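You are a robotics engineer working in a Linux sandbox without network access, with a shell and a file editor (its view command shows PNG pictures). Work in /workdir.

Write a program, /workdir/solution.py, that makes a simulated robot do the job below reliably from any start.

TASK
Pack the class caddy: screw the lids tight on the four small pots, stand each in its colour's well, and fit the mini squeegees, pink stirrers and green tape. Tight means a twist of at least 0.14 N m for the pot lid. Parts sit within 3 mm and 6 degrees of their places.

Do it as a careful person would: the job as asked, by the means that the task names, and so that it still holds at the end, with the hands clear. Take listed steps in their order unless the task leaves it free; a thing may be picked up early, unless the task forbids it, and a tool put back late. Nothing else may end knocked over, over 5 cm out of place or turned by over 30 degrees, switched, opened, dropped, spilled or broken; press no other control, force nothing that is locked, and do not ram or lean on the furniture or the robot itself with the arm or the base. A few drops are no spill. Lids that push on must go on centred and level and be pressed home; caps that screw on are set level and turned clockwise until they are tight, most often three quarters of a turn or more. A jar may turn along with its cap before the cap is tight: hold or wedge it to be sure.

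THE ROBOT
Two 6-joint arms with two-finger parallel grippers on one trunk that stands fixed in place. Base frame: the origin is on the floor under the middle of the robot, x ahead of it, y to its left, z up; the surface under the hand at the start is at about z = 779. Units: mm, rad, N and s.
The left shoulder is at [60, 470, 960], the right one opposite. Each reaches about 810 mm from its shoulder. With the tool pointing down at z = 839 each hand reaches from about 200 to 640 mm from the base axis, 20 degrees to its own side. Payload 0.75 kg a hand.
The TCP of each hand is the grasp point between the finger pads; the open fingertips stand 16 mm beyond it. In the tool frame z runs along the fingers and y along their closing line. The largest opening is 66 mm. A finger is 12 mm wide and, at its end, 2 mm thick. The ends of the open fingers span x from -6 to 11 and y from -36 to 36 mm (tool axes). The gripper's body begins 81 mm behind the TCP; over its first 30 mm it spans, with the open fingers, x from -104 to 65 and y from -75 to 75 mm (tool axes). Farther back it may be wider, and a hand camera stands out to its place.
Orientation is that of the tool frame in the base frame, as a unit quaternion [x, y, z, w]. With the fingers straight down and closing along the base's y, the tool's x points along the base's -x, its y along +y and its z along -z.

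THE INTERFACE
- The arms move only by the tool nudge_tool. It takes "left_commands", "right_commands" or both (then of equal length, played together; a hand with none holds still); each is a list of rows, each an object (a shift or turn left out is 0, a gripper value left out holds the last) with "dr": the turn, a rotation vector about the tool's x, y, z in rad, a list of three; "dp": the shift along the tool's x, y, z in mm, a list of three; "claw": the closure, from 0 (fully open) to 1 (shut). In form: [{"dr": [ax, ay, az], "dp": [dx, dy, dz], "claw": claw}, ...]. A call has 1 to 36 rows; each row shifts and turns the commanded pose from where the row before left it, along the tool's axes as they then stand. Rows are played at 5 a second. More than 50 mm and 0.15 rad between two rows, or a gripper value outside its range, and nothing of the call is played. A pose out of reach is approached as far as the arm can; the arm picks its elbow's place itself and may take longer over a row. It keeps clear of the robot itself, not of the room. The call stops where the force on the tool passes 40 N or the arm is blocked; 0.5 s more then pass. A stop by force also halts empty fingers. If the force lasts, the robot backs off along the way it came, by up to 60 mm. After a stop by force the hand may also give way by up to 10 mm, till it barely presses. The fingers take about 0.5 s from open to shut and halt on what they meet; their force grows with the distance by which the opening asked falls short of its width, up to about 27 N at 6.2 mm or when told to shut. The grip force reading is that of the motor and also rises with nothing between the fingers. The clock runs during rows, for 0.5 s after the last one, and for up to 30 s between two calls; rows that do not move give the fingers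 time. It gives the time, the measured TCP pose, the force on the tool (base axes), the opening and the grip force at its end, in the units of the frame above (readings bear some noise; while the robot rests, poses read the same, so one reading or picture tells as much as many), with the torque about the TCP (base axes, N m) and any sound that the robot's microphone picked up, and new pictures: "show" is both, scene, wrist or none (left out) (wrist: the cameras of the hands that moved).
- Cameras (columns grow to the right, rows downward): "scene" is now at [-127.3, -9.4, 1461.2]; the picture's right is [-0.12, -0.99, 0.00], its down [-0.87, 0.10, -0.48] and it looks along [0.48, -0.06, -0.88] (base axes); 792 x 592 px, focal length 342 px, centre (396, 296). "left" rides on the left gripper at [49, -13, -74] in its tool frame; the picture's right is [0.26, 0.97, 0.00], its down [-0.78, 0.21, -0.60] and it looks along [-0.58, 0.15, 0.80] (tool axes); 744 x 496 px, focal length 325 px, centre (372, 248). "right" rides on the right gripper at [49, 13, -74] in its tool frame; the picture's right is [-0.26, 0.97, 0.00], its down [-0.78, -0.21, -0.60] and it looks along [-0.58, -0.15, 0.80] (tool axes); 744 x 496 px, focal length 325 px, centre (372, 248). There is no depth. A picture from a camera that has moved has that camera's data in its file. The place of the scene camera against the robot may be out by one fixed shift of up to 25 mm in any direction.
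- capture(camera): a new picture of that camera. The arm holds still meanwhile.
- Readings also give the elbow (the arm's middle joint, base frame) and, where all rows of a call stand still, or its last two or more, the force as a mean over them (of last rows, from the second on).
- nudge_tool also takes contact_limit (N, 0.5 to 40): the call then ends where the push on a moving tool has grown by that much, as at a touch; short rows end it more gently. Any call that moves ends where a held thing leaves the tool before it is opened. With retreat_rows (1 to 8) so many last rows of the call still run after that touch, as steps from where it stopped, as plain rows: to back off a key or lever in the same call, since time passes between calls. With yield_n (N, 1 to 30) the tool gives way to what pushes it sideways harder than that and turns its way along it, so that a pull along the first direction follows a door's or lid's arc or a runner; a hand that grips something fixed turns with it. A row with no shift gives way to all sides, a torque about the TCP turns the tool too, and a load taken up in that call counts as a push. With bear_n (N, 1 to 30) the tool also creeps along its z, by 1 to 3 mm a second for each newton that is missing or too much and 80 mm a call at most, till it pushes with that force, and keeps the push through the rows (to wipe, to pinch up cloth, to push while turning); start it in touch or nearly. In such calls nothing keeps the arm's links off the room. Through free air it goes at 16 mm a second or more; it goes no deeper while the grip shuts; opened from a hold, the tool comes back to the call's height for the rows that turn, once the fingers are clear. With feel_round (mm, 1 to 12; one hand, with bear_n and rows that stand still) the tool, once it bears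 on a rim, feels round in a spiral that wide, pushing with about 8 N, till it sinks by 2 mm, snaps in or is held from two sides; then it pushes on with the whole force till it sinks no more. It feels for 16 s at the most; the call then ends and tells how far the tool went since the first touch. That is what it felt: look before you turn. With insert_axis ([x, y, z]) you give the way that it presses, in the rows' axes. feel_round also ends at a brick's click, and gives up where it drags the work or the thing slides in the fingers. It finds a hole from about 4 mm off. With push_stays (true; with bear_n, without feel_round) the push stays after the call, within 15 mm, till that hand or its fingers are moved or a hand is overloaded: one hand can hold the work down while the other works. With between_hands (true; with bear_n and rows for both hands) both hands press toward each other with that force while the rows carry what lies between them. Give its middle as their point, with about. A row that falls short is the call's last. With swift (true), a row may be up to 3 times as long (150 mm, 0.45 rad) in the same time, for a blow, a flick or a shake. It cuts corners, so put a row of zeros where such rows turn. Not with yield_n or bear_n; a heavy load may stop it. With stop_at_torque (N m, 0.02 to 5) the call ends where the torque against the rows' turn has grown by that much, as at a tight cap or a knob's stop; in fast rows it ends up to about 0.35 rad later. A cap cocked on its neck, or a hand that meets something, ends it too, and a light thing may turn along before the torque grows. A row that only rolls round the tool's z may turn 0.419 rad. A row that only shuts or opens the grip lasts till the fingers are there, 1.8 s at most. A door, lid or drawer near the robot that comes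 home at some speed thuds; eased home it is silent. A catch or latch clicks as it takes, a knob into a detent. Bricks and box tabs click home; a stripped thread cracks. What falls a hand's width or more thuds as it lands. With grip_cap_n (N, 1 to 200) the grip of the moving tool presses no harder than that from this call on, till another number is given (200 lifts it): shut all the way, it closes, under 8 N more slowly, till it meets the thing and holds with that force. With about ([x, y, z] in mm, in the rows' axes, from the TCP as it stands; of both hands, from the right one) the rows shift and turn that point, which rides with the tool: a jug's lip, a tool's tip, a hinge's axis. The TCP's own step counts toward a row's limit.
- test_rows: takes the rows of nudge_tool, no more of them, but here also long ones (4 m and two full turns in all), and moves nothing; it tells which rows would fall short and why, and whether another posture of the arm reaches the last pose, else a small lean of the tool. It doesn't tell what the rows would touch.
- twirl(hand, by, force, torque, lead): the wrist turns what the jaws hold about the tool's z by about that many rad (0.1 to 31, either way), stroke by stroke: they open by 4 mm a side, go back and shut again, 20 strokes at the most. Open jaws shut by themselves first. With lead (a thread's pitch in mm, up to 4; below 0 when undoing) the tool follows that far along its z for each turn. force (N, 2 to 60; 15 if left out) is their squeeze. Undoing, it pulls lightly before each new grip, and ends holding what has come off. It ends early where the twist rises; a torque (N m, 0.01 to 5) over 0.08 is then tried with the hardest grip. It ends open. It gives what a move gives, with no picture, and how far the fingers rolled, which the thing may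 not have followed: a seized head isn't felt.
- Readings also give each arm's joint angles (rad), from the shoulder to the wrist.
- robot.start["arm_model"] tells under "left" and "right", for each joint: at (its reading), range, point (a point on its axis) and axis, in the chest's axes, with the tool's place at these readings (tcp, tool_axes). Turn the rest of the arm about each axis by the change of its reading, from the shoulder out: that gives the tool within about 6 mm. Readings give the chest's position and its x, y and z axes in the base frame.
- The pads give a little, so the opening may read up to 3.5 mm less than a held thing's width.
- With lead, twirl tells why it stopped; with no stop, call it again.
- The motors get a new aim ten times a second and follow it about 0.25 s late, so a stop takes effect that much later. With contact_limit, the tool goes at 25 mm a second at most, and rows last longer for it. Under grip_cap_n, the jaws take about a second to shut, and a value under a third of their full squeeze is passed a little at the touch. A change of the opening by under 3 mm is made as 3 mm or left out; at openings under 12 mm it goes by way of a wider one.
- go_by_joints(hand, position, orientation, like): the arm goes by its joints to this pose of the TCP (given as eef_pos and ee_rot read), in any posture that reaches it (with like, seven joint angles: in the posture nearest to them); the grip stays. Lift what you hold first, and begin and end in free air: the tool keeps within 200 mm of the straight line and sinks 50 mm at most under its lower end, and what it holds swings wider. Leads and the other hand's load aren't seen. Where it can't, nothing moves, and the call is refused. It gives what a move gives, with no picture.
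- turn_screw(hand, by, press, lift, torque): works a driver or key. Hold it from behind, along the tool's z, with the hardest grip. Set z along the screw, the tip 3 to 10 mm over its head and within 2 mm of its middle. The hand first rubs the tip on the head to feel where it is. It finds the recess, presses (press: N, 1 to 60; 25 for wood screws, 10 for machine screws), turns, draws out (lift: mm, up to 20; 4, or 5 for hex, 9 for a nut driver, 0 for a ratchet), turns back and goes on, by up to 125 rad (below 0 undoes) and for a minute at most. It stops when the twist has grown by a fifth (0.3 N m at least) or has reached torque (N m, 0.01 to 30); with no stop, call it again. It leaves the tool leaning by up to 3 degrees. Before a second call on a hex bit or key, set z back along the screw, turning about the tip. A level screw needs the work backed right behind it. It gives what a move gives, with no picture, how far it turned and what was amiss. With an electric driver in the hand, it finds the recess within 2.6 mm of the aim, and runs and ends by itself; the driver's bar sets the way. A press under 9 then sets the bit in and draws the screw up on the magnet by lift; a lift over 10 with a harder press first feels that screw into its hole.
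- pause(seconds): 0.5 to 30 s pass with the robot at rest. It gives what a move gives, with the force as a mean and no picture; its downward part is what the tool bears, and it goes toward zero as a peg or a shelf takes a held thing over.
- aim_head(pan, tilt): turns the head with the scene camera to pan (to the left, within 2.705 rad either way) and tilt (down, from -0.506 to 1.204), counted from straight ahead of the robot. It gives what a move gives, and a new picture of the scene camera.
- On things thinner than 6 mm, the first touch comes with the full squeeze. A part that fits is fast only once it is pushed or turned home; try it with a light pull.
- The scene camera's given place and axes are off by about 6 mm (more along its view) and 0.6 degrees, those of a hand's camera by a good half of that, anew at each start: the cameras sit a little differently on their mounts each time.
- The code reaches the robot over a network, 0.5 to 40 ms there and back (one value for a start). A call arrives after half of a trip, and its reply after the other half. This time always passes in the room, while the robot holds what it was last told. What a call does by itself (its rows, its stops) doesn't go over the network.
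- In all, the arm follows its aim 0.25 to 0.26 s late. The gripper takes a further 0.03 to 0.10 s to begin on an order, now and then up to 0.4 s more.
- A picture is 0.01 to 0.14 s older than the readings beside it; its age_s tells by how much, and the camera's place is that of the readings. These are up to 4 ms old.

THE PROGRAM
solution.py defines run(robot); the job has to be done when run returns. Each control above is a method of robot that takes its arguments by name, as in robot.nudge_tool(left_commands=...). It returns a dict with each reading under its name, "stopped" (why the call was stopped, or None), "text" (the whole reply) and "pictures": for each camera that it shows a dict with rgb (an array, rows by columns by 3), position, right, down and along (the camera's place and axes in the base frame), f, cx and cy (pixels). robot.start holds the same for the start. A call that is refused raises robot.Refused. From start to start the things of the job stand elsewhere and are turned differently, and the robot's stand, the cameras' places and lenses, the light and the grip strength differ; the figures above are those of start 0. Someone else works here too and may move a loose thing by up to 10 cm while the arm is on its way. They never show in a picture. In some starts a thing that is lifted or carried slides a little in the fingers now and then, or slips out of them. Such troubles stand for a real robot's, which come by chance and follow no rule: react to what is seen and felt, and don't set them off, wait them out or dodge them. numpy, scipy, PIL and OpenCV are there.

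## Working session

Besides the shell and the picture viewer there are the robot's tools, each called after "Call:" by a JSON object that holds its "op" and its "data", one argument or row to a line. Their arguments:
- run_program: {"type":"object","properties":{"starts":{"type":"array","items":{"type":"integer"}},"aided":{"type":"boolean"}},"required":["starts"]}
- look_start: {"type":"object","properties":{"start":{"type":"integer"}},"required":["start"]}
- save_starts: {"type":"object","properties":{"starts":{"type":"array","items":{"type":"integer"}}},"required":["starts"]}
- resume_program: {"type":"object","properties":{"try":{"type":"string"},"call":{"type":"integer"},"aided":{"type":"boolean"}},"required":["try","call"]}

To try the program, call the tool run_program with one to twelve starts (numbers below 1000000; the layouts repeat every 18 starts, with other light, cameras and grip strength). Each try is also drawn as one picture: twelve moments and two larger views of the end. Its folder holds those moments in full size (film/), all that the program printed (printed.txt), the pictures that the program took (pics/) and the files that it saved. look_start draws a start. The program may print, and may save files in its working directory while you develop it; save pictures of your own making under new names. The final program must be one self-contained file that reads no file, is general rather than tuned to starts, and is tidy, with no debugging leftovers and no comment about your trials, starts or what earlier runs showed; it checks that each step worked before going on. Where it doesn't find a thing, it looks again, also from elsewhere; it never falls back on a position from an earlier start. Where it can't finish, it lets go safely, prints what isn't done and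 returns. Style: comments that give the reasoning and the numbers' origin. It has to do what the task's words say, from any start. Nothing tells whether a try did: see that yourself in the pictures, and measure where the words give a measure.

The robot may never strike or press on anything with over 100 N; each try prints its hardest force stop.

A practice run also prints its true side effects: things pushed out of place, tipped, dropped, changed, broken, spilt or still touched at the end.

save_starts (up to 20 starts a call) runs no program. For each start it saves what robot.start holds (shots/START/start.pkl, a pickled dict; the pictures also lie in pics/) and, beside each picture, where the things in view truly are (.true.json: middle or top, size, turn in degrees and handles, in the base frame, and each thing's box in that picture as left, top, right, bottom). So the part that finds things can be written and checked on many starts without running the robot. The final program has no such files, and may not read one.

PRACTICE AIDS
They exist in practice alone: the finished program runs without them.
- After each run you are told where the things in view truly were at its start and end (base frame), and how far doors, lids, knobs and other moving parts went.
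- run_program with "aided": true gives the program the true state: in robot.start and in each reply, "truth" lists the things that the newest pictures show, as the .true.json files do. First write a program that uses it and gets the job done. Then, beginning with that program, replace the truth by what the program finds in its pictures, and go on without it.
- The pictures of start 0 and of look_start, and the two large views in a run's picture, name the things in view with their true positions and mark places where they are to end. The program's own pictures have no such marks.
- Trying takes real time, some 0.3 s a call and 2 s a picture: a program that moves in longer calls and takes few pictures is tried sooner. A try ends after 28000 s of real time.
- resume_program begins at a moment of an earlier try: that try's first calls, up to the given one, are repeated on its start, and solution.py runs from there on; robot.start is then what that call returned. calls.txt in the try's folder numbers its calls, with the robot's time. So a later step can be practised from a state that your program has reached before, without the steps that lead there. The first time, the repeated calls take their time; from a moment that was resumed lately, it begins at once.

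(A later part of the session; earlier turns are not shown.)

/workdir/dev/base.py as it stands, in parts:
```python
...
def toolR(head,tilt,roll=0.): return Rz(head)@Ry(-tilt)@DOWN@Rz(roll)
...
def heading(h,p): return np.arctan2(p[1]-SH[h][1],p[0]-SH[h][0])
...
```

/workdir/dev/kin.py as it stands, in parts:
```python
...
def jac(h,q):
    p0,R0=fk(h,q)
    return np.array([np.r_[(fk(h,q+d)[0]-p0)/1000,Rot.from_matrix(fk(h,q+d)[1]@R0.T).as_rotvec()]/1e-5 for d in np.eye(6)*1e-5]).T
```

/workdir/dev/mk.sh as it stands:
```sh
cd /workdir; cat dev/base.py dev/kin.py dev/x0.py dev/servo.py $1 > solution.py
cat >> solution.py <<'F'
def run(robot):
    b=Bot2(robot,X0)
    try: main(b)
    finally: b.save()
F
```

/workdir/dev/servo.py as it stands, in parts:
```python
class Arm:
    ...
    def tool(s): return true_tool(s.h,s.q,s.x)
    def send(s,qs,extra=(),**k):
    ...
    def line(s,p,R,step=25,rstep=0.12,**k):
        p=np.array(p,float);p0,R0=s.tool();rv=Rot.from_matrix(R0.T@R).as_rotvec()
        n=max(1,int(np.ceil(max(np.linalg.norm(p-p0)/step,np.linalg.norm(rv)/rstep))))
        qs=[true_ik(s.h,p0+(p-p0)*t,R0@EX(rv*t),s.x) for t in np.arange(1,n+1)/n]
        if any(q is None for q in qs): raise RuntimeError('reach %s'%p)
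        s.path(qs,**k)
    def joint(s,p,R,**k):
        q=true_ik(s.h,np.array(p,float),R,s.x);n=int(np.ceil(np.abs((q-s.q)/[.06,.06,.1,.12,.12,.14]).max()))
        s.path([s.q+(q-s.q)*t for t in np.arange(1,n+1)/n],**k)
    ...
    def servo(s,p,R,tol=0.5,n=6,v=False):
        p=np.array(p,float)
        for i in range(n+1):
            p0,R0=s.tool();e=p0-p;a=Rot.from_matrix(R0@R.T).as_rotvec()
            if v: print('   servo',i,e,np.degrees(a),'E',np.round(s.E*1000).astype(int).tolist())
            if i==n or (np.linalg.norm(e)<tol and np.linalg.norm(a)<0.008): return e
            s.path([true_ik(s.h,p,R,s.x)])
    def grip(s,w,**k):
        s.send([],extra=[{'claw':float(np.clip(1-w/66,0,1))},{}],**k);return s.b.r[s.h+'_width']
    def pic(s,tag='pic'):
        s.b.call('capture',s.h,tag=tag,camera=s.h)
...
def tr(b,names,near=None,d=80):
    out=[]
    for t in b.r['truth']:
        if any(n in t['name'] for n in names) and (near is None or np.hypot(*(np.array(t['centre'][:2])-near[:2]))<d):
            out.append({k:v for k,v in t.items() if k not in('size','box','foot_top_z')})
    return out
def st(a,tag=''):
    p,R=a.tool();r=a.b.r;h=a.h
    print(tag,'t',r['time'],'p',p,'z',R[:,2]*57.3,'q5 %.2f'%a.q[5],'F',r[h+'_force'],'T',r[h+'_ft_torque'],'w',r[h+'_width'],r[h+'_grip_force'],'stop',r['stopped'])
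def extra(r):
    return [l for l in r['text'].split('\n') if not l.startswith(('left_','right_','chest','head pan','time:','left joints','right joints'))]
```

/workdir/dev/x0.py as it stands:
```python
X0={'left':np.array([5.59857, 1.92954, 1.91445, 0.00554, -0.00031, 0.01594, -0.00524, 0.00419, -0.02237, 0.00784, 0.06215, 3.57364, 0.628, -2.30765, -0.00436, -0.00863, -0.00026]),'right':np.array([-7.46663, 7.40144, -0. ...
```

Call:
{"op": "run_program", "data": {
  "starts": [0],
  "aided": true
}}

```text
start 0: the program ran to its end; ended at 107 s after 111 calls; force stops 48, the hardest at 52 N; side effects: none; picture: runs/011_start0/film.png
truly, at the start (base frame, mm): class caddy middle [438.0, 44.0, 800.0], turned -97.0 degrees; red paste pot middle [280.0, 167.0, 797.0], turned 171.0 degrees; yellow paste pot middle [415.0, 285.0, 797.0], turned -96.0 degrees; white paste pot middle [312.0, 288.0, 797.0], turned -155.0 degrees; blue paste pot middle [489.0, 253.0, 797.0], turned -1.0 degrees; mini squeegee middle [400.0, -193.0, 810.0], turned -100.0 degrees; paddle stirrer middle [390.0, -249.0, 826.0], turned -100.0 degrees; mini squeegee middle [449.0, -202.0, 810.0], turned -100.0 degrees; paddle stirrer middle [439.0, -258.0, 826.0], turned -100.0 degrees; green tape roll middle [266.0, -225.0, 786.0], turned -122.0 degrees; pot lid middle [281.0, 90.0, 785.0], turned -164.0 degrees; pot lid middle [219.0, -5.0, 785.0], turned -126.0 degrees; pot lid middle [235.0, 234.0, 785.0], turned 173.0 degrees; pot lid middle [279.0, -95.0, 785.0], turned -61.0 degrees; drying block middle [421.0, -221.0, 793.0], turned -100.0 degrees; backing sheet middle [672.0, 110.0, 779.0], its own corners [[522.0, 340.0, 779.0], [522.0, -120.0, 779.0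], [822.0, -120.0, 779.0], [822.0, 340.0, 779.0]], 100% lying open
truly, at the end (base frame, mm): class caddy middle [438.0, 44.0, 800.0], turned -97.0 degrees; red paste pot middle [280.0, 167.0, 797.0], turned 171.0 degrees; yellow paste pot middle [415.0, 285.0, 797.0], turned -96.0 degrees; white paste pot middle [312.0, 288.0, 797.0], turned -155.0 degrees; blue paste pot middle [489.0, 253.0, 797.0], turned -1.0 degrees; mini squeegee middle [400.0, -193.0, 810.0], turned -100.0 degrees; paddle stirrer middle [390.0, -249.0, 826.0], turned -100.0 degrees; mini squeegee middle [449.0, -202.0, 810.0], turned -100.0 degrees; paddle stirrer middle [439.0, -258.0, 826.0], turned -100.0 degrees; green tape roll middle [266.0, -225.0, 786.0], turned -122.0 degrees; pot lid middle [281.0, 90.0, 785.0], turned -164.0 degrees; pot lid middle [219.0, -5.0, 785.0], turned -126.0 degrees; pot lid middle [235.0, 234.0, 785.0], turned 173.0 degrees; pot lid middle [279.0, -95.0, 785.0], turned -61.0 degrees; drying block middle [421.0, -221.0, 793.0], turned -100.0 degrees; backing sheet middle [672.0, 110.0, 779.0], its own corners [[522.0, 340.0, 779.0], [522.0, -120.0, 779.0], [822.0, -120.0, 779.0], [822.0, 340.0, 779.0]], 100% lying open
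d): the force on the tool passed its limit at 44 N (the readings are from after the stop); the commanded pose is now the measured one
 [  5  26 -20  -1  18  -7] q [ 6 11 -6 -5 14 -5] p [-1.07 -1.3   2.32] F [-2.1, 0.5, 2.4] tau [ 0.39 -0.86  0.04  0.28  0.19  0.06]
joint 1
STOP stopped in row 1 (left hand): the force on the tool passed its limit at 43 N (the readings are from after the stop); the commanded pose is now the measured one
 [  6  26 -20  -3  17  -5] q [ 7 11 -5 -7 13 -2] p [-0.99 -1.36  2.28] F [-1.2, 1.7, 0.2] tau [-0.21  0.02  0.55  0.02  0.18  0.05]
 [ 0 72  0  0  0  0] q [ 6 11 -5 -7 11 -2] p [-0.6  -1.23  2.07] F [-5.5, 3.8, 35.6] tau [  0.57 -13.2   -4.88   0.05   1.55  -0.12]
 [ 0 66  0  0  0  0] q [ 6 11 -5 -7 11 -2] p [-0.6  -1.23  2.07] F [-10.3, 8.1, 31.0] tau [  0.68 -10.66  -1.67   0.08   2.43  -0.13]
 [ 0 60  0  0  0  0] q [ 5 11 -5 -4 11 -5] p [-0.61 -1.28  2.07] F [-3.2, 3.3, 31.3] tau [  0.04 -11.87  -4.85  -0.06   1.05  -0.1 ]
 [ 0 54  0  0  0  0] q [ 5 11 -5 -4 11 -5] p [-0.66 -1.3   2.12] F [-2.1, 0.3, 27.7] tau [  0.56 -10.6   -4.95   0.25   0.76  -0.04]
 [ 0 48  0  0  0  0] q [ 5 10 -3 -4  9 -5] p [-0.74 -1.22  2.  ] F [-0.9, -0.7, 22.7] tau [ 0.52 -9.06 -4.73  0.21  0.2  -0.06]
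 [ 0 42  0  0  0  0] q [ 5  8  1 -4  2 -5] p [-0.79 -1.2   2.1 ] F [1.9, -1.8, 19.4] tau [ 0.1  -7.98 -4.96 -0.07 -0.19 -0.1 ]
 [ 0 36  0  0  0  0] q [ 5  8  1 -4  2 -5] p [-0.79 -1.2   2.1 ] F [1.2, -2.6, 13.7] tau [ 0.55 -5.83 -3.89  0.06 -0.35 -0.13]
 [ 0 30  0  0  0  0] q [ 5  7  2 -4  2 -5] p [-0.93 -1.12  2.08] F [0.0, -1.0, 11.0] tau [ 0.35 -4.79 -2.89  0.03 -0.35 -0.06]
 [ 0 24  0  0  0  0] q [ 5  7  2 -4  2 -5] p [-0.87 -1.2   2.18] F [5.3, -5.7, 8.0] tau [ 0.27 -4.23 -4.6  -0.02 -1.25 -0.1 ]
 [ 0 18  0  0  0  0] q [ 5  7  2 -4  2 -5] p [-0.87 -1.2   2.18] F [4.1, -4.0, 3.2] tau [ 0.11 -2.29 -3.07 -0.09 -1.19 -0.1 ]
 [ 0 12  0  0  0  0] q [ 5  6  3 -4  0  2] p [-0.9  -1.26  2.32] F [7.2, -8.2, -1.4] tau [ 0.31 -1.05 -3.94  0.28 -2.    0.05]
 [0 6 0 0 0 0] q [ 3  6  4  0  0 -7] p [-0.97 -0.82  2.29] F [8.7, -8.7, -2.0] tau [ 0.14 -0.99 -4.34 -0.02 -2.23 -0.06]
 [0 0 0 0 0 0] q [ 1  4  7  0 -3 -3] p [-0.57  0.06  2.36] F [7.9, -8.3, -5.4] tau [ 0.16  0.43 -3.35  0.21 -2.16  0.04]
 [ 0 -6  0  0  0  0] q [  1  -7  13  -2 -10   0] p [-0.07 -0.16  5.23] F [7.2, -7.0, -5.4] tau [-0.01  0.72 -2.72  0.08 -1.84  0.03]
 [  0 -12   0   0   0   0] q [ 0 -9 14 -2 -5  0] p [-0.44  0.48  6.08] F [3.5, -2.8, -6.8] tau [-0.23  1.77 -0.58  0.02 -1.15  0.06]
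```

```bash
cd /workdir && cat $(ls -d runs/* | tail -1)/printed.txt | sed 's/  */ /g' | head -90
```

```text
[[-0.28 -0.12 -0.29 -0.1 -0.15 0. ]
 [-0.3 0.11 0.28 -0.11 0.13 0. ]
 [ 0. -0.41 -0.22 0. -0. 0. ]
 [ 0. 0.69 0.69 -0.53 0.67 0. ]
 [-0. 0.73 0.73 0.5 0.74 0.03]
 [-1. -0. -0. 0.68 -0.02 1. ]]
start [0 0 0 0 0 0] q [0 0 0 0 0 0] p [ 1.66 -1.68 5.38] F [8.2, -6.9, -5.1] tau [-0.35 0.11 -3.43 0.05 -2.37 0.06]
joint 1
 [0 6 0 0 0 0] q [ 0 0 4 -1 -3 2] p [ 1.17 -0.87 4.57] F [4.2, -2.9, -3.3] tau [-0.39 0.43 -1.41 0.01 -1.1 0.06]
 [ 0 12 0 0 0 0] q [ 0 0 3 -2 -1 2] p [ 1.03 -0.64 4.56] F [0.6, -0.7, -0.6] tau [ 0.07 -0.14 -0.47 -0.07 -0.42 -0.04]
 [ 0 18 0 0 0 0] q [ 0 0 6 -2 -3 2] p [ 0.68 -0.35 4.14] F [3.8, -3.3, 1.6] tau [-0.03 -1.19 -2.12 -0.09 -0.73 -0.07]
 [ 0 24 0 0 0 0] q [ 0 2 5 -2 -1 2] p [0.21 0.11 3.52] F [-2.4, 2.6, 3.5] tau [-0.1 -1.12 0.39 -0.01 0.43 0.01]
 [ 0 30 0 0 0 0] q [ 0 4 7 -1 -3 2] p [-0.09 0.39 2.34] F [2.0, -1.1, 7.8] tau [-0.3 -3.26 -2.33 -0. -0.18 0.07]
 [ 0 36 0 0 0 0] q [ 0 4 7 -2 -3 2] p [-0.09 0.42 2.33] F [1.4, -0.8, 9.8] tau [-0.17 -3.97 -2.52 0.01 -0.06 0.02]
 [ 0 42 0 0 0 0] q [ 0 4 6 -4 -3 4] p [0.12 0.4 2.28] F [-5.1, 6.2, 14.4] tau [-0.44 -4.87 -0.24 -0.04 1.24 0.05]
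 [ 0 48 0 0 0 0] q [ 0 5 5 -3 -3 4] p [0.19 0.32 2.18] F [-0.8, 2.0, 18.3] tau [-0.4 -6.88 -2.97 0. 0.61 0.05]
 [ 0 54 0 0 0 0] q [ 0 5 5 -2 -3 2] p [0.13 0.27 2.17] F [-5.6, 6.1, 19.6] tau [-0.13 -6.87 -1.2 -0.19 1.36 -0.09]
 [ 0 60 0 0 0 0] q [ 1 5 5 -5 -3 5] p [0.17 0.26 2.15] F [-8.4, 9.3, 24.7] tau [-0.39 -8.21 -0.56 -0.05 2.24 0.03]
 [ 0 66 0 0 0 0] q [ 1 6 4 -5 -1 5] p [0.21 0.22 2.23] F [-9.1, 8.9, 28.1] tau [ 0.02 -9.57 -1.23 -0.1 2.27 -0.07]
 [ 0 72 0 0 0 0] q [-1 7 1 0 4 0] p [0.17 0.2 2.23] F [-9.0, 8.7, 29.8] tau [ 0.04 -10.29 -1.67 -0.08 2.26 -0.06]
 [ 0 78 0 0 0 0] q [-1 9 -2 0 9 0] p [0.15 0.2 2.12] F [-11.2, 11.0, 32.6] tau [ -0.1 -10.92 -1. 0.04 2.9 0.03]
STOP stopped in row 1 (left hand): the force on the tool passed its limit at 40 N (the readings are from after the stop); the commanded pose is now the measured one
 [ 4 25 -18 2 15 2] q [ 5 9 -3 -2 11 5] p [-1.15 -1.22 2.43] F [-0.7, -1.0, 0.3] tau [ 0.43 -0.13 -0.12 0.24 -0.01 0.06]
joint 2
STOP stopped in row 1 (left hand): the force on the tool passed its limit at 48 N (the readings are from after the stop); the commanded pose is now the measured one
 [ 4 24 -16 -1 13 1] q [ 5 9 -2 -5 9 4] p [-0.96 -1. 2.31] F [-2.6, 2.2, 4.2] tau [ 0.04 -1.4 0.21 0.11 0.43 0.05]
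STOP stopped in row 1 (left hand): the force on the tool passed its limit at 46 N (the readings are from after the stop); the commanded pose is now the measured one
 [ 5 23 -15 -3 11 3] q [ 6 8 -1 -7 7 5] p [-1.04 -1.16 2.47] F [-1.0, 1.1, 2.1] tau [-0.11 -0.78 -0.03 0.09 0.13 0.07]
STOP stopped in row 1 (left hand): the force on the tool passed its limit at 45 N (the readings are from after the stop); the commanded pose is now the measured one
 [ 5 23 -14 -3 10 3] q [ 6 7 0 -7 6 5] p [-1.16 -1.05 2.4 ] F [-0.5, 1.7, 1.3] tau [-0.45 -0.48 0.14 0.01 0.1 0.09]
 [ 0 84 24 0 0 0] q [ 1 8 0 3 4 -5] p [-0.71 -0.82 1.89] F [3.2, -4.1, 39.2] tau [ 0.36 -16.51 -10.37 0.15 -0.76 -0.06]
 [ 0 84 30 0 0 0] q [ 3 9 0 0 4 -3] p [-0.74 -0.86 1.83] F [4.6, -5.4, 41.3] tau [ 0.28 -17.9 -11.82 0.33 -1.35 0. ]
 [ 0 84 36 0 0 0] q [ 3 7 3 0 -1 -2] p [-0.68 -0.86 1.9 ] F [9.8, -9.8, 45.2] tau [ 0.09 -20.32 -15.17 0.25 -2.46 0.01]
joint 2
 [ 0 84 30 0 0 0] q [ 3 5 5 0 -3 -2] p [-0.86 -0.75 2.01] F [1.2, -1.4, 42.5] tau [ 0.05 -17.83 -10.3 0.18 -0.67 0.02]
 [ 0 84 24 0 0 0] q [ 3 5 5 0 -3 -2] p [-0.86 -0.75 2.01] F [1.8, -2.5, 40.7] tau [ 0.3 -16.79 -9.89 0.05 -0.4 -0.08]
STOP stopped in row 1 (left hand): the force on the tool passed its limit at 43 N (the readings are from after the stop); the commanded pose is now the measured one
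 [ 3 21 -10 2 3 -2] q [ 4 5 5 -2 -1 0] p [-1.13 -0.96 2.35] F [-1.9, 0.9, 1.5] tau [ 0.19 -0.49 0.28 0.22 0.2 0.09]
 [ 0 84 12 0 0 0] q [ 3 6 4 0 -1 -2] p [-0.76 -0.92 2.21] F [-6.2, 4.3, 36.5] tau [ 0.59 -13.62 -4.97 0.14 1.45 -0.09]
 [ 0 84 6 0 0 0] q [ 2 8 0 2 4 -2] p [-0.74 -1.03 1.93] F [-8.4, 8.0, 36.6] tau [ 0.01 -13.01 -3.32 0.12 2.27 0.03]
STOP stopped in row 1 (left hand): the force on the tool passed its limit at 40 N (the readings are from after the stop); the commanded pose is now the measured one
 [ 2 24 -17 3 13 -2] q [ 3 9 -2 -1 9 0] p [-0.78 -0.89 2.33] F [-0.9, 1.7, 1.9] tau [-0.28 -0.68 0.12 -0.01 0.16 0.04]
joint 4
 [ 0 84 0 0 6 0] q [ 3 9 -2 -1 7 0] p [-0.67 -0.87 2.05] F [-8.9, 7.0, 36.7] tau [ 0.41 -13.32 -3.69 0.33 2.01 0.06]
 [ 0 84 0 0 12 0] q [ 3 9 -2 -1 7 0] p [-0.61 -0.87 2.06] F [-7.1, 6.8, 36.6] tau [ -0. -13.53 -4.26 0.13 1.71 0.02]
 [ 0 84 0 0 18 0] q [ 2 10 -3 2 9 -2] p [-0.78 -1.04 2.13] F [-7.1, 5.6, 34.4] tau [ 0.41 -12.84 -4.19 0.1 1.48 -0.05]
 [ 0 84 0 0 24 0] q [ 3 10 -4 0 11 -2] p [-0.75 -0.9 2.11] F [-6.1, 5.1, 32.4] tau [ 0.17 -12.24 -4.21 0.25 1.24 0.05]
 [ 0 84 0 0 30 0] q [ 3 12 -6 0 14 -1] p [-0.69 -0.95 2.01] F [-5.2, 3.2, 30.5] tau [ 0.6 -11.84 -4.63 0.15 0.82 -0.07]
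joint 4
 [ 0 84 0 0 24 0] q [ 3 12 -7 0 16 -1] p [-0.77 -0.86 2.06] F [-7.0, 5.4, 31.6] tau [ 0.37 -11.78 -3.69 0.26 1.42 0.02]
 [ 0 84 0 0 18 0] q [ 3 13 -8 0 16 -2] p [-0.64 -1.06 2.06] F [-1.5, 0.9, 37.5] tau [ 0.07 -14.72 -7.21 0.27 0.65 0.1 ]
 [ 0 84 0 0 12 0] q [ 3 13 -8 0 16 -2] p [-0.64 -1.06 2.06] F [-6.5, 5.6, 37.8] tau [ 0.2 -14.18 -4.96 0.17 1.56 -0. ]
STOP stopped in row 1 (left hand): the force on the tool passed its limit at 42 N (the readings are from after the stop); the commanded pose is now the measured one
 [ 4 28 -23 2 22 -1] q [ 4 12 -8 -2 18 2] p [-0.89 -1.24 2.36] F [-1.7, 1.4, 1.4] tau [ 0.02 -0.39 0.4 0.12 0.26 0.05]
STOP stopped in row 1 (left hand): the force on the tool passed its limit at 48 N (the readings are from after the stop); the commanded pose is now the measured one
 [ 4 27 -22 0 21 2] q [ 5 12 -7 -4 18 4] p [-0.97 -0.98 2.33] F [-1.7, 2.2, 2.6] tau [-0.25 -0.87 0.28 0.07 0.28 0.08]
STOP stopped in row 1 (left hand): the force on the tool passed its limit at 42 N (the readings are from after the stop); the commanded pose is now the measured one
 [ 4 27 -22 0 21 0] q [ 5 12 -7 -4 18 3] p [-0.94 -0.95 2.33] F [-2.1, 1.0, 2.3] tau [ 0.27 -0.76 0.2 0.2 0.26 0.03]
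STOP stopped in row 1 (left hand): the force on the tool passed its limit at 52 N (the readings are from after the stop); the commanded pose is now the measured one
 [ 4 24 -16 0 13 0] q [ 5 9 -2 -4 9 3] p [-0.96 -0.96 2.29] F [-2.9, 2.5, 1.6] tau [ 0.05 -0.14 1.08 0.14 0.65 0.04]
STOP stopped in row 1 (left hand): the force on the tool passed its limit at 44 N (the readings are from after the stop); the commanded pose is now the measured one
 [ 4 24 -16 1 13 0] q [ 5 9 -2 -3 9 3] p [-0.96 -0.99 2.31] F [-1.7, 0.9, 1.5] tau [ 0.16 -0.43 0.3 0.17 0.25 0.06]
STOP stopped in row 1 (left hand): the force on the tool passed its limit at 47 N (the readings are from after the stop); the commanded pose is now the measured one
 [ 4 24 -17 2 13 -1] q [ 4 9 -2 -2 9 2] p [-1. -1.12 2.33] F [-1.1, 1.2, 1.8] tau [-0.08 -0.54 0.19 0.07 0.25 0.04]
STOP stopped in row 1 (left hand): the force on the tool passed its limit at 49 N (the readings are from after the stop); the commanded pose is now the measured one
 [ 4 24 -16 0 11 1] q [ 5 9 -1 -4 7 4] p [-0.93 -1.11 2.2 ] F [-0.8, 0.9, 3.3] tau [-0.12 -1.12 -0.2 0.12 0.27 0.08]
joint 4
STOP stopped in row 1 (left hand): the force on the tool passed its limit at 49 N (the readings are from after the stop); the commanded pose is now the measured one
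 [ 4 23 -14 -1 10 1] q [ 5 7 0 -5 6 4] p [-1. -0.93 2.41] F [-0.8, 1.7, 2.5] tau [-0.32 -0.93 -0.03 -0.02 0.15 0.05]
STOP stopped in row 1 (left hand): the force on the tool passed its limit at 44 N (the readings are from after the stop); the commanded pose is now the measured one
 [ 4 23 -14 -1 10 1] q [ 5 7 0 -5 6 4] p [-0.99 -0.96 2.42] F [-0.7, 1.2, 1.5] tau [-0.22 -0.53 0.07 0.06 0.13 0.07]
STOP stopped in row 1 (left hand): the force on the tool passed its limit at 40 N (the readings are from after the stop); the commanded pose is now the measured one
 [ 5 23 -14 -1 8 2] q [ 6 7 1 -5 4 5] p [-1.11 -1.2 2.3 ] F [-1.1, 0.6, 2.7] tau [ 0.06 -1.01 -0.21 0.2 0.13 0.08]
STOP stopped in row 1 (left hand): the force on the tool passed its limit at 40 N (the readings are from after the stop); the commanded pose is now the measured one
 [ 2 23 -14 4 10 -5] q [ 3 7 0 0 6 -2] p [-0.9 -0.94 2.44] F [-1.1, 1.1, 0.8] tau [-0.05 -0.27 0.25 0.09 0.11 0.04]
STOP stopped in row 1 (left hand): the force on the tool passed its limit at 40 N (the readings are from after the stop); the commanded pose is now the measured one
 [ 3 23 -14 2 10 -2] q [ 4 7 0 -2 6 0] p [-1.01 -1.07 2.44] F [-2.1, 0.8, 2.5] tau [ 0.28 -0.84 0.13 0.23 0.25 0.08]
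joint 0
STOP stopped in row 1 (left hand): the force on the tool passed its limit at 40 N (the readings are from after the stop); the commanded pose is now the measured one
 [ 4 23 -14 0 10 -1] q [ 5 7 0 -4 6 2] p [-0.96 -0.98 2.43] F [-0.7, 1.8, 2.5] tau [-0.35 -0.86 0.04 -0.03 0.22 0.02]
STOP stopped in row 1 (left hand): the force on the tool passed its limit at 40 N (the readings are from after the stop); the commanded pose is now the measured one
 [ 4 24 -16 -1 11 1] q [ 5 8 -1 -5 7 4] p [-0.88 -1.05 2.48] F [-0.8, 1.2, 0.5] tau [-0.17 -0.18 0.26 0.04 0.08 0.05]
STOP stopped in row 1 (left hand): the force on the tool passed its limit at 40 N (the readings are from after the stop); the commanded pose is now the measured one
 [ 5 24 -16 -3 12 3] q [ 6 9 -2 -7 9 5] p [-1.01 -1.12 2.34] F [-1.8, 1.4, 1.9] tau [ 0.01 -0.58 0.32 0.16 0.27 0.09]
 [12 84 0 0 0 0] q [ 6 9 -2 -7 7 5] p [-0.86 -1.22 2.09] F [-4.5, 6.8, 36.7] tau [ -0.77 -13.29 -4.46 -0.08 1.91 0.07]
STOP stopped in row 1 (left hand): the force on the tool passed its limit at 40 N (the readings are from after the stop); the commanded pose is now the measured one
 [ 6 24 -17 -5 13 5] q [ 7 9 -2 -9 9 7] p [-0.97 -1.11 2.34] F [-2.3, 1.3, 0.6] tau [0.2 0.02 0.75 0.19 0.36 0.07]
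joint 0
STOP stopped in row 1 (left hand): the force on the tool passed its limit at 40 N (the readings are from after the stop); the commanded pose is now the measured one
 [ 7 25 -17 -7 13 7] q [ 7 9 -2 -11 9 9] p [-1.05 -1.06 2.29] F [-1.1, 0.4, 1.3] tau [ 0.09 -0.51 -0. 0.2 0.06 0.1 ]
```

```bash
cd /workdir && cat > /tmp/e2.py <<'F'
KP=np.array([150,230,230,60,100,20.])
def main(b):
    L,R=b.arm['left'],b.arm['right']
    R.joint([330,-400,1050],toolR(heading('right',[330,-400]),0))
    lid=np.array([281,90,785.]);pot=np.array([280,167,797.])
    Rg=toolR(heading('left',lid),0);off=np.array([1.0,0,0])
    p=np.array([*lid[:2],799.5])-Rg@off
    L.joint(p+[0,0,60],Rg);L.servo(p+[0,0,25],Rg,n=3)
    L.line(p+[0,0,5],Rg,step=8);print(L.servo(p,Rg,n=4,tol=1.0));st(L,'at lid')
    L.grip(0,show='wrist');st(L,'gripped');print(tr(b,['lid'],lid,30),extra(b.r))
    L.line(p+[0,0,60],Rg,show='wrist');st(L,'lifted');t=tr(b,['lid'],lid,30);print(t)
    pt,Rt=L.tool();off=Rt.T@(np.array(t[0]['centre'])-pt);print('in hand',off)
    Rs=toolR(heading('left',pot),0,-2.8)
    p=np.array([*pot[:2],821.])-Rs@off
    L.joint(p+[0,0,30],Rs);L.servo(p+[0,0,12],Rs,n=3);print(L.servo(p+[0,0,6],Rs,n=5,tol=0.8));L.pic();st(L,'above');t=tr(b,['lid'],pot,30);print(t)
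    p[:2]=L.tool()[0][:2]+pot[:2]-np.array(t[0]['centre'][:2])
    print(L.servo(p+[0,0,2],Rs,n=8,tol=0.6));L.pic();st(L,'above');t=tr(b,['lid'],pot,30);print(t)
    L.line(p+[0,0,-3],Rs,step=2,show='wrist');st(L,'down');print(tr(b,['lid','red'],pot,30))
    def press(F): return jac('left',L.q).T@np.array([0,0,-F,0,0,0])/KP
    qb=L.qc.copy()
    L.send([qb+press(3),qb+press(6)],show='wrist');st(L,'press');print(tr(b,['lid','red'],pot,30),extra(b.r))
    for k in range(1,23):
        dq=np.zeros(6);dq[5]=-0.25*k
        L.send([qb+dq+press(8 if k<8 else 20)],show='wrist');st(L,'turn');print(tr(b,['lid','red'],pot,30),extra(b.r))
        if abs(b.r['left_ft_torque'][2])>0.5: break
    L.send([qb+dq]);L.grip(60,show='wrist');st(L,'open');print(tr(b,['lid','red'],pot,30),extra(b.r))
    p,Rr=L.tool();L.line(p+[0,0,60],Rr,show='wrist');print(tr(b,['lid','red'],pot,30))
F
sh dev/mk.sh /tmp/e2.py
```

```text
(no output)
```

Call:
{"op": "run_program", "data": {
  "starts": [0],
  "aided": true
}}

```text
start 0: the program ran to its end; ended at 60 s after 52 calls; force stops 0; side effects: none; picture: runs/012_start0/film.png
truly, at the start (base frame, mm): class caddy middle [438.0, 44.0, 800.0], turned -97.0 degrees; red paste pot middle [280.0, 167.0, 797.0], turned 171.0 degrees; yellow paste pot middle [415.0, 285.0, 797.0], turned -96.0 degrees; white paste pot middle [312.0, 288.0, 797.0], turned -155.0 degrees; blue paste pot middle [489.0, 253.0, 797.0], turned -1.0 degrees; mini squeegee middle [400.0, -193.0, 810.0], turned -100.0 degrees; paddle stirrer middle [390.0, -249.0, 826.0], turned -100.0 degrees; mini squeegee middle [449.0, -202.0, 810.0], turned -100.0 degrees; paddle stirrer middle [439.0, -258.0, 826.0], turned -100.0 degrees; green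 tape roll middle [266.0, -225.0, 786.0], turned -122.0 degrees; pot lid middle [281.0, 90.0, 785.0], turned -164.0 degrees; pot lid middle [219.0, -5.0, 785.0], turned -126.0 degrees; pot lid middle [235.0, 234.0, 785.0], turned 173.0 degrees; pot lid middle [279.0, -95.0, 785.0], turned -61.0 degrees; drying block middle [421.0, -221.0, 793.0], turned -100.0 degrees; backing sheet middle [672.0, 110.0, 779.0], its own corners [[522.0, 340.0, 779.0], [522.0, -120.0, 779.0], [822.0, -120.0, 779.0], [822.0, 340.0, 779.0]], 100% lying open
truly, at the end (base frame, mm): class caddy middle [438.0, 44.0, 800.0], turned -97.0 degrees; red paste pot middle [278.0, 170.0, 797.0], turned 167.0 degrees; white paste pot middle [312.0, 288.0, 797.0], turned -155.0 degrees; mini squeegee middle [400.0, -193.0, 810.0], turned -100.0 degrees; paddle stirrer middle [390.0, -249.0, 826.0], turned -100.0 degrees; mini squeegee middle [449.0, -202.0, 810.0], turned -100.0 degrees; paddle stirrer middle [439.0, -258.0, 826.0], turned -100.0 degrees; green tape roll middle [266.0, -225.0, 786.0], turned -122.0 degrees; pot lid middle [278.0, 170.0, 813.0], turned 50.0 degrees; pot lid middle [219.0, -5.0, 785.0], turned -126.0 degrees; pot lid middle [235.0, 234.0, 785.0], turned 173.0 degrees; pot lid middle [279.0, -95.0, 785.0], turned -61.0 degrees; drying block middle [421.0, -221.0, 793.0], turned -100.0 degrees; backing sheet middle [672.0, 110.0, 779.0], its own corners [[522.0, 340.0, 779.0], [522.0, -120.0, 779.0], [822.0, -120.0, 779.0], [822.0, 340.0, 779.0]], 100% lying open
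 [-0.19, -0.04, 0.12] w 44.1 27.5 stop None
[{'name': 'red paste pot', 'centre': [277.0, 170.0, 797.0], 'yaw': 167.0, 'tilt': 0}, {'name': 'pot lid', 'centre': [277.0, 170.0, 814.0], 'yaw': 136.0, 'tilt': 0}] []
turn t 51.6 p [276.65 169.71 827.75] z [ -0.    -0.09 -57.3 ] q5 -1.49 F [-1.3, -1.6, 25.4] T [-0.17, -0.07, 0.08] w 44.1 26.9 stop None
[{'name': 'red paste pot', 'centre': [277.0, 170.0, 797.0], 'yaw': 167.0, 'tilt': 0}, {'name': 'pot lid', 'centre': [277.0, 170.0, 814.0], 'yaw': 122.0, 'tilt': 0}] []
turn t 52.5 p [276.45 170.13 827.63] z [ -0.08   0.01 -57.3 ] q5 -1.75 F [0.5, -2.6, 25.4] T [-0.01, -0.15, -0.05] w 44.1 27.3 stop None
[{'name': 'red paste pot', 'centre': [277.0, 170.0, 797.0], 'yaw': 167.0, 'tilt': 0}, {'name': 'pot lid', 'centre': [277.0, 170.0, 814.0], 'yaw': 107.0, 'tilt': 0}] []
turn t 53.5 p [276.45 170.76 827.5 ] z [ -0.14   0.09 -57.3 ] q5 -2.00 F [0.1, -3.3, 25.0] T [-0.02, -0.24, -0.07] w 44.1 27.5 stop None
[{'name': 'red paste pot', 'centre': [277.0, 170.0, 797.0], 'yaw': 167.0, 'tilt': 0}, {'name': 'pot lid', 'centre': [277.0, 170.0, 814.0], 'yaw': 93.0, 'tilt': 0}] []
turn t 54.5 p [276.28 171.06 827.29] z [ -0.23   0.11 -57.3 ] q5 -2.25 F [-1.8, -0.5, 25.3] T [-0.14, -0.28, 0.04] w 44.1 27.1 stop None
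[{'name': 'red paste pot', 'centre': [277.0, 170.0, 797.0], 'yaw': 167.0, 'tilt': 0}, {'name': 'pot lid', 'centre': [277.0, 170.0, 814.0], 'yaw': 79.0, 'tilt': 0}] []
turn t 55.5 p [276.37 171.6  827.33] z [ -0.31   0.2  -57.3 ] q5 -2.50 F [-2.4, 2.5, 24.2] T [-0.16, -0.26, -0.01] w 44.1 27.5 stop None
[{'name': 'red paste pot', 'centre': [277.0, 170.0, 797.0], 'yaw': 167.0, 'tilt': 0}, {'name': 'pot lid', 'centre': [277.0, 170.0, 813.0], 'yaw': 64.0, 'tilt': 0}] []
turn t 56.4 p [276.52 171.9  827.23] z [ -0.25   0.28 -57.3 ] q5 -2.75 F [-2.5, 1.8, 24.4] T [-0.2, -0.24, 0.0] w 44.1 26.8 stop None
[{'name': 'red paste pot', 'centre': [277.0, 170.0, 797.0], 'yaw': 167.0, 'tilt': 0}, {'name': 'pot lid', 'centre': [277.0, 170.0, 813.0], 'yaw': 50.0, 'tilt': 0}] []
open t 58.4 p [278.1  173.38 827.26] z [ -0.24   0.37 -57.3 ] q5 -2.76 F [-2.9, 3.6, 0.1] T [-0.22, -0.12, 0.07] w 60.3 0.1 stop None
[{'name': 'red paste pot', 'centre': [278.0, 170.0, 797.0], 'yaw': 167.0, 'tilt': 0}, {'name': 'pot lid', 'centre': [278.0, 170.0, 813.0], 'yaw': 50.0, 'tilt': 0}] []
[{'name': 'red paste pot', 'centre': [278.0, 170.0, 797.0], 'yaw': 167.0, 'tilt': 0}, {'name': 'pot lid', 'centre': [278.0, 170.0, 813.0], 'yaw': 50.0, 'tilt': 0}]
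```

```bash
cd /workdir && cat $(ls -d runs/* | tail -1)/printed.txt | sed "s/  */ /g; s/'name': //g; s/'centre': //g" | head -50
```

```text
[-0.19 0.5 -1.49]
at lid t 14.8 p [281.31 89.64 798.01] z [ -0.11 0.37 -57.3 ] q5 -0.05 F [2.0, -3.1, 3.4] T [0.12, 0.15, 0.03] w 66.0 0.0 stop None
gripped t 16.4 p [281.23 89.65 797.82] z [ -0.09 0.37 -57.3 ] q5 -0.05 F [3.0, -5.1, 6.2] T [0.26, 0.4, -0.01] w 44.1 27.2 stop None
[{'pot lid', [280.0, 90.0, 785.0], 'yaw': -164.0, 'tilt': 0}] []
lifted t 17.8 p [280.55 90.67 858.49] z [ -0.12 0.38 -57.3 ] q5 -0.05 F [-0.7, -0.2, -7.3] T [-0.28, -0.06, 0.09] w 44.1 26.9 stop None
[{'pot lid', [280.0, 91.0, 846.0], 'yaw': -164.0, 'tilt': 0}]
in hand [ 0.48 -0.33 12.5 ]
[ 0.47 -0.48 0.13]
above t 27.6 p [280.02 166.89 839.63] z [ -0.09 -0.08 -57.3 ] q5 2.75 F [1.0, -1.9, 5.2] T [0.24, 0.1, -0.03] w 44.1 26.9 stop None
[{'pot lid', [280.0, 164.0, 825.0], 'yaw': 5.0, 'tilt': 1}]
[-0.52 0.13 -0.16]
above t 32.4 p [279.5 170.02 835.33] z [ -0.12 0.07 -57.3 ] q5 2.75 F [6.7, -9.2, -3.1] T [0.11, 0.12, 0.01] w 44.1 27.6 stop None
[{'pot lid', [279.0, 167.0, 821.0], 'yaw': 5.0, 'tilt': 1}]
down t 33.8 p [279.98 170.46 830.63] z [ 0.12 -0.25 -57.3 ] q5 2.74 F [2.0, -3.3, 8.9] T [0.12, 0.12, 0.0] w 44.1 26.9 stop None
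[{'red paste pot', [279.0, 167.0, 797.0], 'yaw': 171.0, 'tilt': 1}, {'pot lid', [280.0, 167.0, 816.0], 'yaw': 5.0, 'tilt': 1}]
press t 34.8 p [279.69 171.01 830.48] z [ 0.14 -0.27 -57.3 ] q5 2.74 F [-2.3, 1.8, 13.9] T [-0.28, -0.36, 0.0] w 44.1 26.7 stop None
[{'red paste pot', [279.0, 167.0, 797.0], 'yaw': 171.0, 'tilt': 0}, {'pot lid', [279.0, 167.0, 816.0], 'yaw': 5.0, 'tilt': 0}] []
turn t 35.8 p [279.97 171.18 830.05] z [ 0.11 -0.23 -57.3 ] q5 2.50 F [0.9, -1.3, 16.5] T [0.23, 0.01, 0.03] w 44.1 27.0 stop None
[{'red paste pot', [279.0, 167.0, 797.0], 'yaw': 171.0, 'tilt': 0}, {'pot lid', [279.0, 167.0, 816.0], 'yaw': -9.0, 'tilt': 0}] []
turn t 36.7 p [280.38 171.16 829.91] z [ 0.16 -0.29 -57.3 ] q5 2.25 F [2.7, -3.3, 13.7] T [0.24, 0.13, -0.03] w 44.1 27.2 stop None
[{'red paste pot', [279.0, 167.0, 797.0], 'yaw': 171.0, 'tilt': 0}, {'pot lid', [279.0, 167.0, 816.0], 'yaw': -23.0, 'tilt': 0}] []
turn t 37.7 p [280.6 170.79 829.9 ] z [ 0.18 -0.42 -57.3 ] q5 2.00 F [1.1, -1.5, 14.1] T [0.33, 0.26, -0.04] w 44.1 26.7 stop None
[{'red paste pot', [279.0, 168.0, 797.0], 'yaw': 170.0, 'tilt': 0}, {'pot lid', [279.0, 168.0, 816.0], 'yaw': -38.0, 'tilt': 0}] []
turn t 38.6 p [280.93 170.86 829.93] z [ 0.32 -0.36 -57.3 ] q5 1.76 F [-1.4, 2.8, 12.8] T [-0.2, 0.13, 0.08] w 44.1 26.9 stop None
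[{'red paste pot', [279.0, 168.0, 797.0], 'yaw': 170.0, 'tilt': 0}, {'pot lid', [279.0, 168.0, 816.0], 'yaw': -51.0, 'tilt': 0}] []
turn t 39.6 p [281.01 170.71 829.83] z [ 0.34 -0.39 -57.3 ] q5 1.50 F [0.7, -1.5, 13.2] T [0.31, 0.23, -0.06] w 44.1 27.2 stop None
[{'red paste pot', [279.0, 168.0, 797.0], 'yaw': 170.0, 'tilt': 0}, {'pot lid', [279.0, 168.0, 815.0], 'yaw': -66.0, 'tilt': 0}] []
turn t 40.6 p [281.21 170.37 829.61] z [ 0.32 -0.39 -57.3 ] q5 1.25 F [1.4, -3.2, 14.0] T [0.3, 0.24, -0.06] w 44.1 27.0 stop None
[{'red paste pot', [279.0, 168.0, 797.0], 'yaw': 170.0, 'tilt': 0}, {'pot lid', [279.0, 168.0, 815.0], 'yaw': -81.0, 'tilt': 0}] []
turn t 41.7 p [280.92 170.24 829.55] z [ 0.31 -0.35 -57.3 ] q5 1.00 F [-2.6, 2.0, 12.1] T [-0.12, -0.1, -0.02] w 44.1 27.5 stop None
[{'red paste pot', [278.0, 168.0, 797.0], 'yaw': 169.0, 'tilt': 0}, {'pot lid', [278.0, 168.0, 815.0], 'yaw': -95.0, 'tilt': 0}] []
turn t 42.6 p [280.5 170.28 829.31] z [ 0.23 -0.26 -57.3 ] q5 0.75 F [4.0, -4.0, 23.1] T [0.14, 0.1, 0.0] w 44.1 26.7 stop None
[{'red paste pot', [278.0, 169.0, 797.0], 'yaw': 168.0, 'tilt': 0}, {'pot lid', [278.0, 169.0, 815.0], 'yaw': -109.0, 'tilt': 0}] []
turn t 43.7 p [279.99 170.01 829.08] z [ 0.19 -0.33 -57.3 ] q5 0.50 F [3.8, -6.6, 26.0] T [0.2, 0.18, 0.05] w 44.1 27.2 stop None
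[{'red paste pot', [277.0, 169.0, 797.0], 'yaw': 168.0, 'tilt': 0}, {'pot lid', [277.0, 169.0, 815.0], 'yaw': -123.0, 'tilt': 0}] []
turn t 44.7 p [279.66 169.79 829.01] z [ 0.12 -0.36 -57.3 ] q5 0.25 F [0.1, -2.2, 25.0] T [0.15, -0.01, -0.07] w 44.1 27.5 stop None
[{'red paste pot', [277.0, 169.0, 797.0], 'yaw': 168.0, 'tilt': 0}, {'pot lid', [277.0, 169.0, 815.0], 'yaw': -138.0, 'tilt': 0}] []
turn t 45.6 p [279.23 169.25 828.91] z [ 0.14 -0.39 -57.3 ] q5 0.00 F [2.9, -5.0, 25.1] T [0.15, 0.1, 0.05] w 44.1 26.7 stop None
[{'red paste pot', [277.0, 169.0, 797.0], 'yaw': 168.0, 'tilt': 0}, {'pot lid', [277.0, 169.0, 815.0], 'yaw': -152.0, 'tilt': 0}] []
turn t 46.6 p [278.87 169.28 828.84] z [ 0.13 -0.4 -57.3 ] q5 -0.24 F [3.5, -9.0, 24.7] T [0.21, 0.35, 0.1] w 44.1 27.0 stop None
[{'red paste pot', [277.0, 169.0, 797.0], 'yaw': 167.0, 'tilt': 0}, {'pot lid', [277.0, 169.0, 814.0], 'yaw': -166.0, 'tilt': 0}] []
turn t 47.6 p [278.24 169.3 828.68] z [ 0.1 -0.35 -57.3 ] q5 -0.49 F [0.6, -3.1, 24.3] T [-0.03, 0.14, 0.12] w 44.1 26.8 stop None
[{'red paste pot', [277.0, 169.0, 797.0], 'yaw': 167.0, 'tilt': 0}, {'pot lid', [277.0, 169.0, 814.0], 'yaw': 179.0, 'tilt': 0}] []
turn t 48.6 p [277.92 169.34 828.55] z [ 0.06 -0.32 -57.3 ] q5 -0.75 F [1.7, -6.0, 25.2] T [-0.04, 0.1, 0.1] w 44.1 27.0 stop None
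[{'red paste pot', [277.0, 169.0, 797.0], 'yaw': 167.0, 'tilt': 0}, {'pot lid', [277.0, 169.0, 814.0], 'yaw': 165.0, 'tilt': 0}] []
turn t 49.5 p [277.64 169.48 828.39] z [ 0.06 -0.3 -57.3 ] q5 -0.99 F [0.9, -5.8, 25.8] T [-0.06, 0.08, 0.13] w 44.1 26.8 stop None
[{'red paste pot', [277.0, 169.0, 797.0], 'yaw': 167.0, 'tilt': 0}, {'pot lid', [277.0, 170.0, 814.0], 'yaw': 151.0, 'tilt': 0}] []
turn t 50.5 p [277.38 169.62 828.01] z [ -0.01 -0.21 -57.3 ] q5 -1.25 F [-0.2, -0.4, 25.6] T [-0.19, -0.04, 0.12] w 44.1 27.5 stop None
[{'red paste pot', [277.0, 170.0, 797.0], 'yaw': 167.0, 'tilt': 0}, {'pot lid', [277.0, 170.0, 814.0], 'yaw': 136.0, 'tilt': 0}] []
turn t 51.6 p [276.65 169.71 827.75] z [ -0. -0.09 -57.3 ] q5 -1.49 F [-1.3, -1.6, 25.4] T [-0.17, -0.07, 0.08] w 44.1 26.9 stop None
```

```bash
cd /workdir && python3 - <<'F'
s=open('/tmp/e2.py').read()
i=s.index("    for k in range(1,23):")
s=s[:i]+'''    qs=[]
    for k in range(1,41):
        dq=np.zeros(6);dq[5]=-0.14*k;qs.append(qb+dq+press(8))
    L.send(qs,show='wrist');st(L,'turn');print(tr(b,['lid','red'],pot,30),extra(b.r))
    L.send([qb+dq]);L.grip(56)
    L.send([qb+dq*k/40 for k in range(39,-1,-1)]);L.grip(0,show='wrist');st(L,'regrip');print(tr(b,['lid','red'],pot,30),extra(b.r))
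    for k in range(1,30):
        dq=np.zeros(6);dq[5]=-0.18*k
        L.send([qb+dq+press(20)],extra=[{},{},{}],show='wrist');r=b.r;print(k,'dq5 %.0f'%((L.q[5]-L.qc[5])*1000),r['left_force'],r['left_ft_torque'],[(t['centre'],t['yaw']) for t in tr(b,['lid','red'],pot,30)],extra(b.r))
    L.send([qb+dq]);L.grip(60,show='wrist');st(L,'open');print(tr(b,['lid','red'],pot,30),extra(b.r))
    p,Rr=L.tool();L.line(p+[0,0,60],Rr,show='wrist');print(tr(b,['lid','red'],pot,30))
'''
open('/tmp/e2.py','w').write(s)
F
sh dev/mk.sh /tmp/e2.py
```

```text
(no output)
```

Call:
{"op": "run_program", "data": {
  "starts": [0],
  "aided": true
}}

```text
start 0: the program ran to its end; ended at 106 s after 67 calls; force stops 0; side effects: none; picture: runs/013_start0/film.png
truly, at the start (base frame, mm): class caddy middle [438.0, 44.0, 800.0], turned -97.0 degrees; red paste pot middle [280.0, 167.0, 797.0], turned 171.0 degrees; yellow paste pot middle [415.0, 285.0, 797.0], turned -96.0 degrees; white paste pot middle [312.0, 288.0, 797.0], turned -155.0 degrees; blue paste pot middle [489.0, 253.0, 797.0], turned -1.0 degrees; mini squeegee middle [400.0, -193.0, 810.0], turned -100.0 degrees; paddle stirrer middle [390.0, -249.0, 826.0], turned -100.0 degrees; mini squeegee middle [449.0, -202.0, 810.0], turned -100.0 degrees; paddle stirrer middle [439.0, -258.0, 826.0], turned -100.0 degrees; green tape roll middle [266.0, -225.0, 786.0], turned -122.0 degrees; pot lid middle [281.0, 90.0, 785.0], turned -164.0 degrees; pot lid middle [219.0, -5.0, 785.0], turned -126.0 degrees; pot lid middle [235.0, 234.0, 785.0], turned 173.0 degrees; pot lid middle [279.0, -95.0, 785.0], turned -61.0 degrees; drying block middle [421.0, -221.0, 793.0], turned -100.0 degrees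; backing sheet middle [672.0, 110.0, 779.0], its own corners [[522.0, 340.0, 779.0], [522.0, -120.0, 779.0], [822.0, -120.0, 779.0], [822.0, 340.0, 779.0]], 100% lying open
truly, at the end (base frame, mm): class caddy middle [438.0, 44.0, 800.0], turned -97.0 degrees; red paste pot middle [276.0, 174.0, 797.0], turned -8.0 degrees; white paste pot middle [312.0, 288.0, 797.0], turned -155.0 degrees; mini squeegee middle [400.0, -193.0, 810.0], turned -100.0 degrees; paddle stirrer middle [390.0, -249.0, 826.0], turned -100.0 degrees; mini squeegee middle [449.0, -202.0, 810.0], turned -100.0 degrees; paddle stirrer middle [439.0, -258.0, 826.0], turned -100.0 degrees; green tape roll middle [266.0, -225.0, 786.0], turned -122.0 degrees; pot lid middle [276.0, 174.0, 812.0], turned 108.0 degrees; pot lid middle [219.0, -5.0, 785.0], turned -126.0 degrees; pot lid middle [235.0, 234.0, 785.0], turned 173.0 degrees; pot lid middle [279.0, -95.0, 785.0], turned -61.0 degrees; drying block middle [421.0, -221.0, 793.0], turned -100.0 degrees; backing sheet middle [672.0, 110.0, 779.0], its own corners [[522.0, 340.0, 779.0], [522.0, -120.0, 779.0], [822.0, -120.0, 779.0], [822.0, 340.0, 779.0]], 100% lying open
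0.0, 0.24, 0.16] [([277.0, 171.0, 797.0], 155.0), ([277.0, 171.0, 812.0], -81.0)] []
13 dq5 19 [1.9, -2.8, 22.2] [0.28, 0.17, 0.17] [([277.0, 171.0, 797.0], 150.0), ([277.0, 171.0, 812.0], -91.0)] []
14 dq5 20 [1.7, -2.8, 22.1] [0.23, 0.17, 0.17] [([277.0, 171.0, 797.0], 142.0), ([277.0, 171.0, 812.0], -101.0)] []
15 dq5 16 [0.0, -0.7, 22.9] [0.23, 0.08, 0.17] [([277.0, 172.0, 797.0], 132.0), ([277.0, 172.0, 812.0], -112.0)] []
16 dq5 24 [-0.6, 0.8, 21.9] [0.12, 0.06, 0.23] [([278.0, 172.0, 797.0], 122.0), ([278.0, 172.0, 812.0], -122.0)] []
17 dq5 22 [2.1, -2.4, 22.2] [0.25, 0.13, 0.17] [([278.0, 172.0, 797.0], 112.0), ([278.0, 172.0, 812.0], -132.0)] []
18 dq5 24 [2.1, -3.2, 22.8] [0.26, 0.14, 0.16] [([278.0, 172.0, 797.0], 102.0), ([278.0, 172.0, 812.0], -142.0)] []
19 dq5 24 [1.8, -2.8, 22.8] [0.32, 0.13, 0.15] [([278.0, 172.0, 797.0], 91.0), ([278.0, 172.0, 812.0], -152.0)] []
20 dq5 23 [1.4, -0.3, 20.2] [0.14, 0.0, 0.17] [([278.0, 173.0, 797.0], 81.0), ([278.0, 173.0, 812.0], -163.0)] []
21 dq5 25 [-0.3, 2.1, 19.8] [-0.03, -0.12, 0.19] [([278.0, 174.0, 797.0], 71.0), ([278.0, 174.0, 812.0], -173.0)] []
22 dq5 20 [2.2, -2.0, 22.3] [0.37, 0.2, 0.04] [([279.0, 173.0, 797.0], 61.0), ([279.0, 173.0, 812.0], 177.0)] []
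23 dq5 25 [0.8, -0.5, 19.9] [0.09, 0.07, 0.2] [([278.0, 173.0, 797.0], 51.0), ([278.0, 173.0, 812.0], 167.0)] []
24 dq5 24 [0.9, 0.2, 20.3] [0.16, 0.07, 0.14] [([278.0, 173.0, 797.0], 41.0), ([278.0, 173.0, 812.0], 157.0)] []
25 dq5 20 [-1.2, 1.0, 18.8] [-0.02, -0.03, 0.19] [([278.0, 173.0, 797.0], 30.0), ([278.0, 173.0, 812.0], 146.0)] []
26 dq5 15 [-0.9, 0.4, 16.5] [0.0, 0.04, 0.15] [([277.0, 174.0, 797.0], 21.0), ([277.0, 174.0, 812.0], 137.0)] []
27 dq5 19 [1.6, -1.2, 15.5] [0.11, -0.03, 0.01] [([277.0, 174.0, 797.0], 12.0), ([277.0, 174.0, 812.0], 128.0)] []
28 dq5 16 [2.3, -3.3, 15.0] [0.21, 0.16, 0.19] [([277.0, 174.0, 797.0], 3.0), ([277.0, 174.0, 812.0], 119.0)] []
29 dq5 14 [3.5, -4.4, 13.5] [0.17, 0.21, 0.12] [([277.0, 174.0, 797.0], -7.0), ([277.0, 174.0, 812.0], 109.0)] []
open t 104.5 p [276.88 175.18 820.74] z [ -0.92   1.33 -57.28] q5 -2.48 F [3.8, -4.9, -5.1] T [0.13, 0.17, 0.0] w 60.6 0.0 stop None
[{'name': 'red paste pot', 'centre': [276.0, 174.0, 797.0], 'yaw': -8.0, 'tilt': 0}, {'name': 'pot lid', 'centre': [276.0, 174.0, 812.0], 'yaw': 108.0, 'tilt': 0}] []
[{'name': 'red paste pot', 'centre': [276.0, 174.0, 797.0], 'yaw': -8.0, 'tilt': 0}, {'name': 'pot lid', 'centre': [276.0, 174.0, 812.0], 'yaw': 108.0, 'tilt': 0}]
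```

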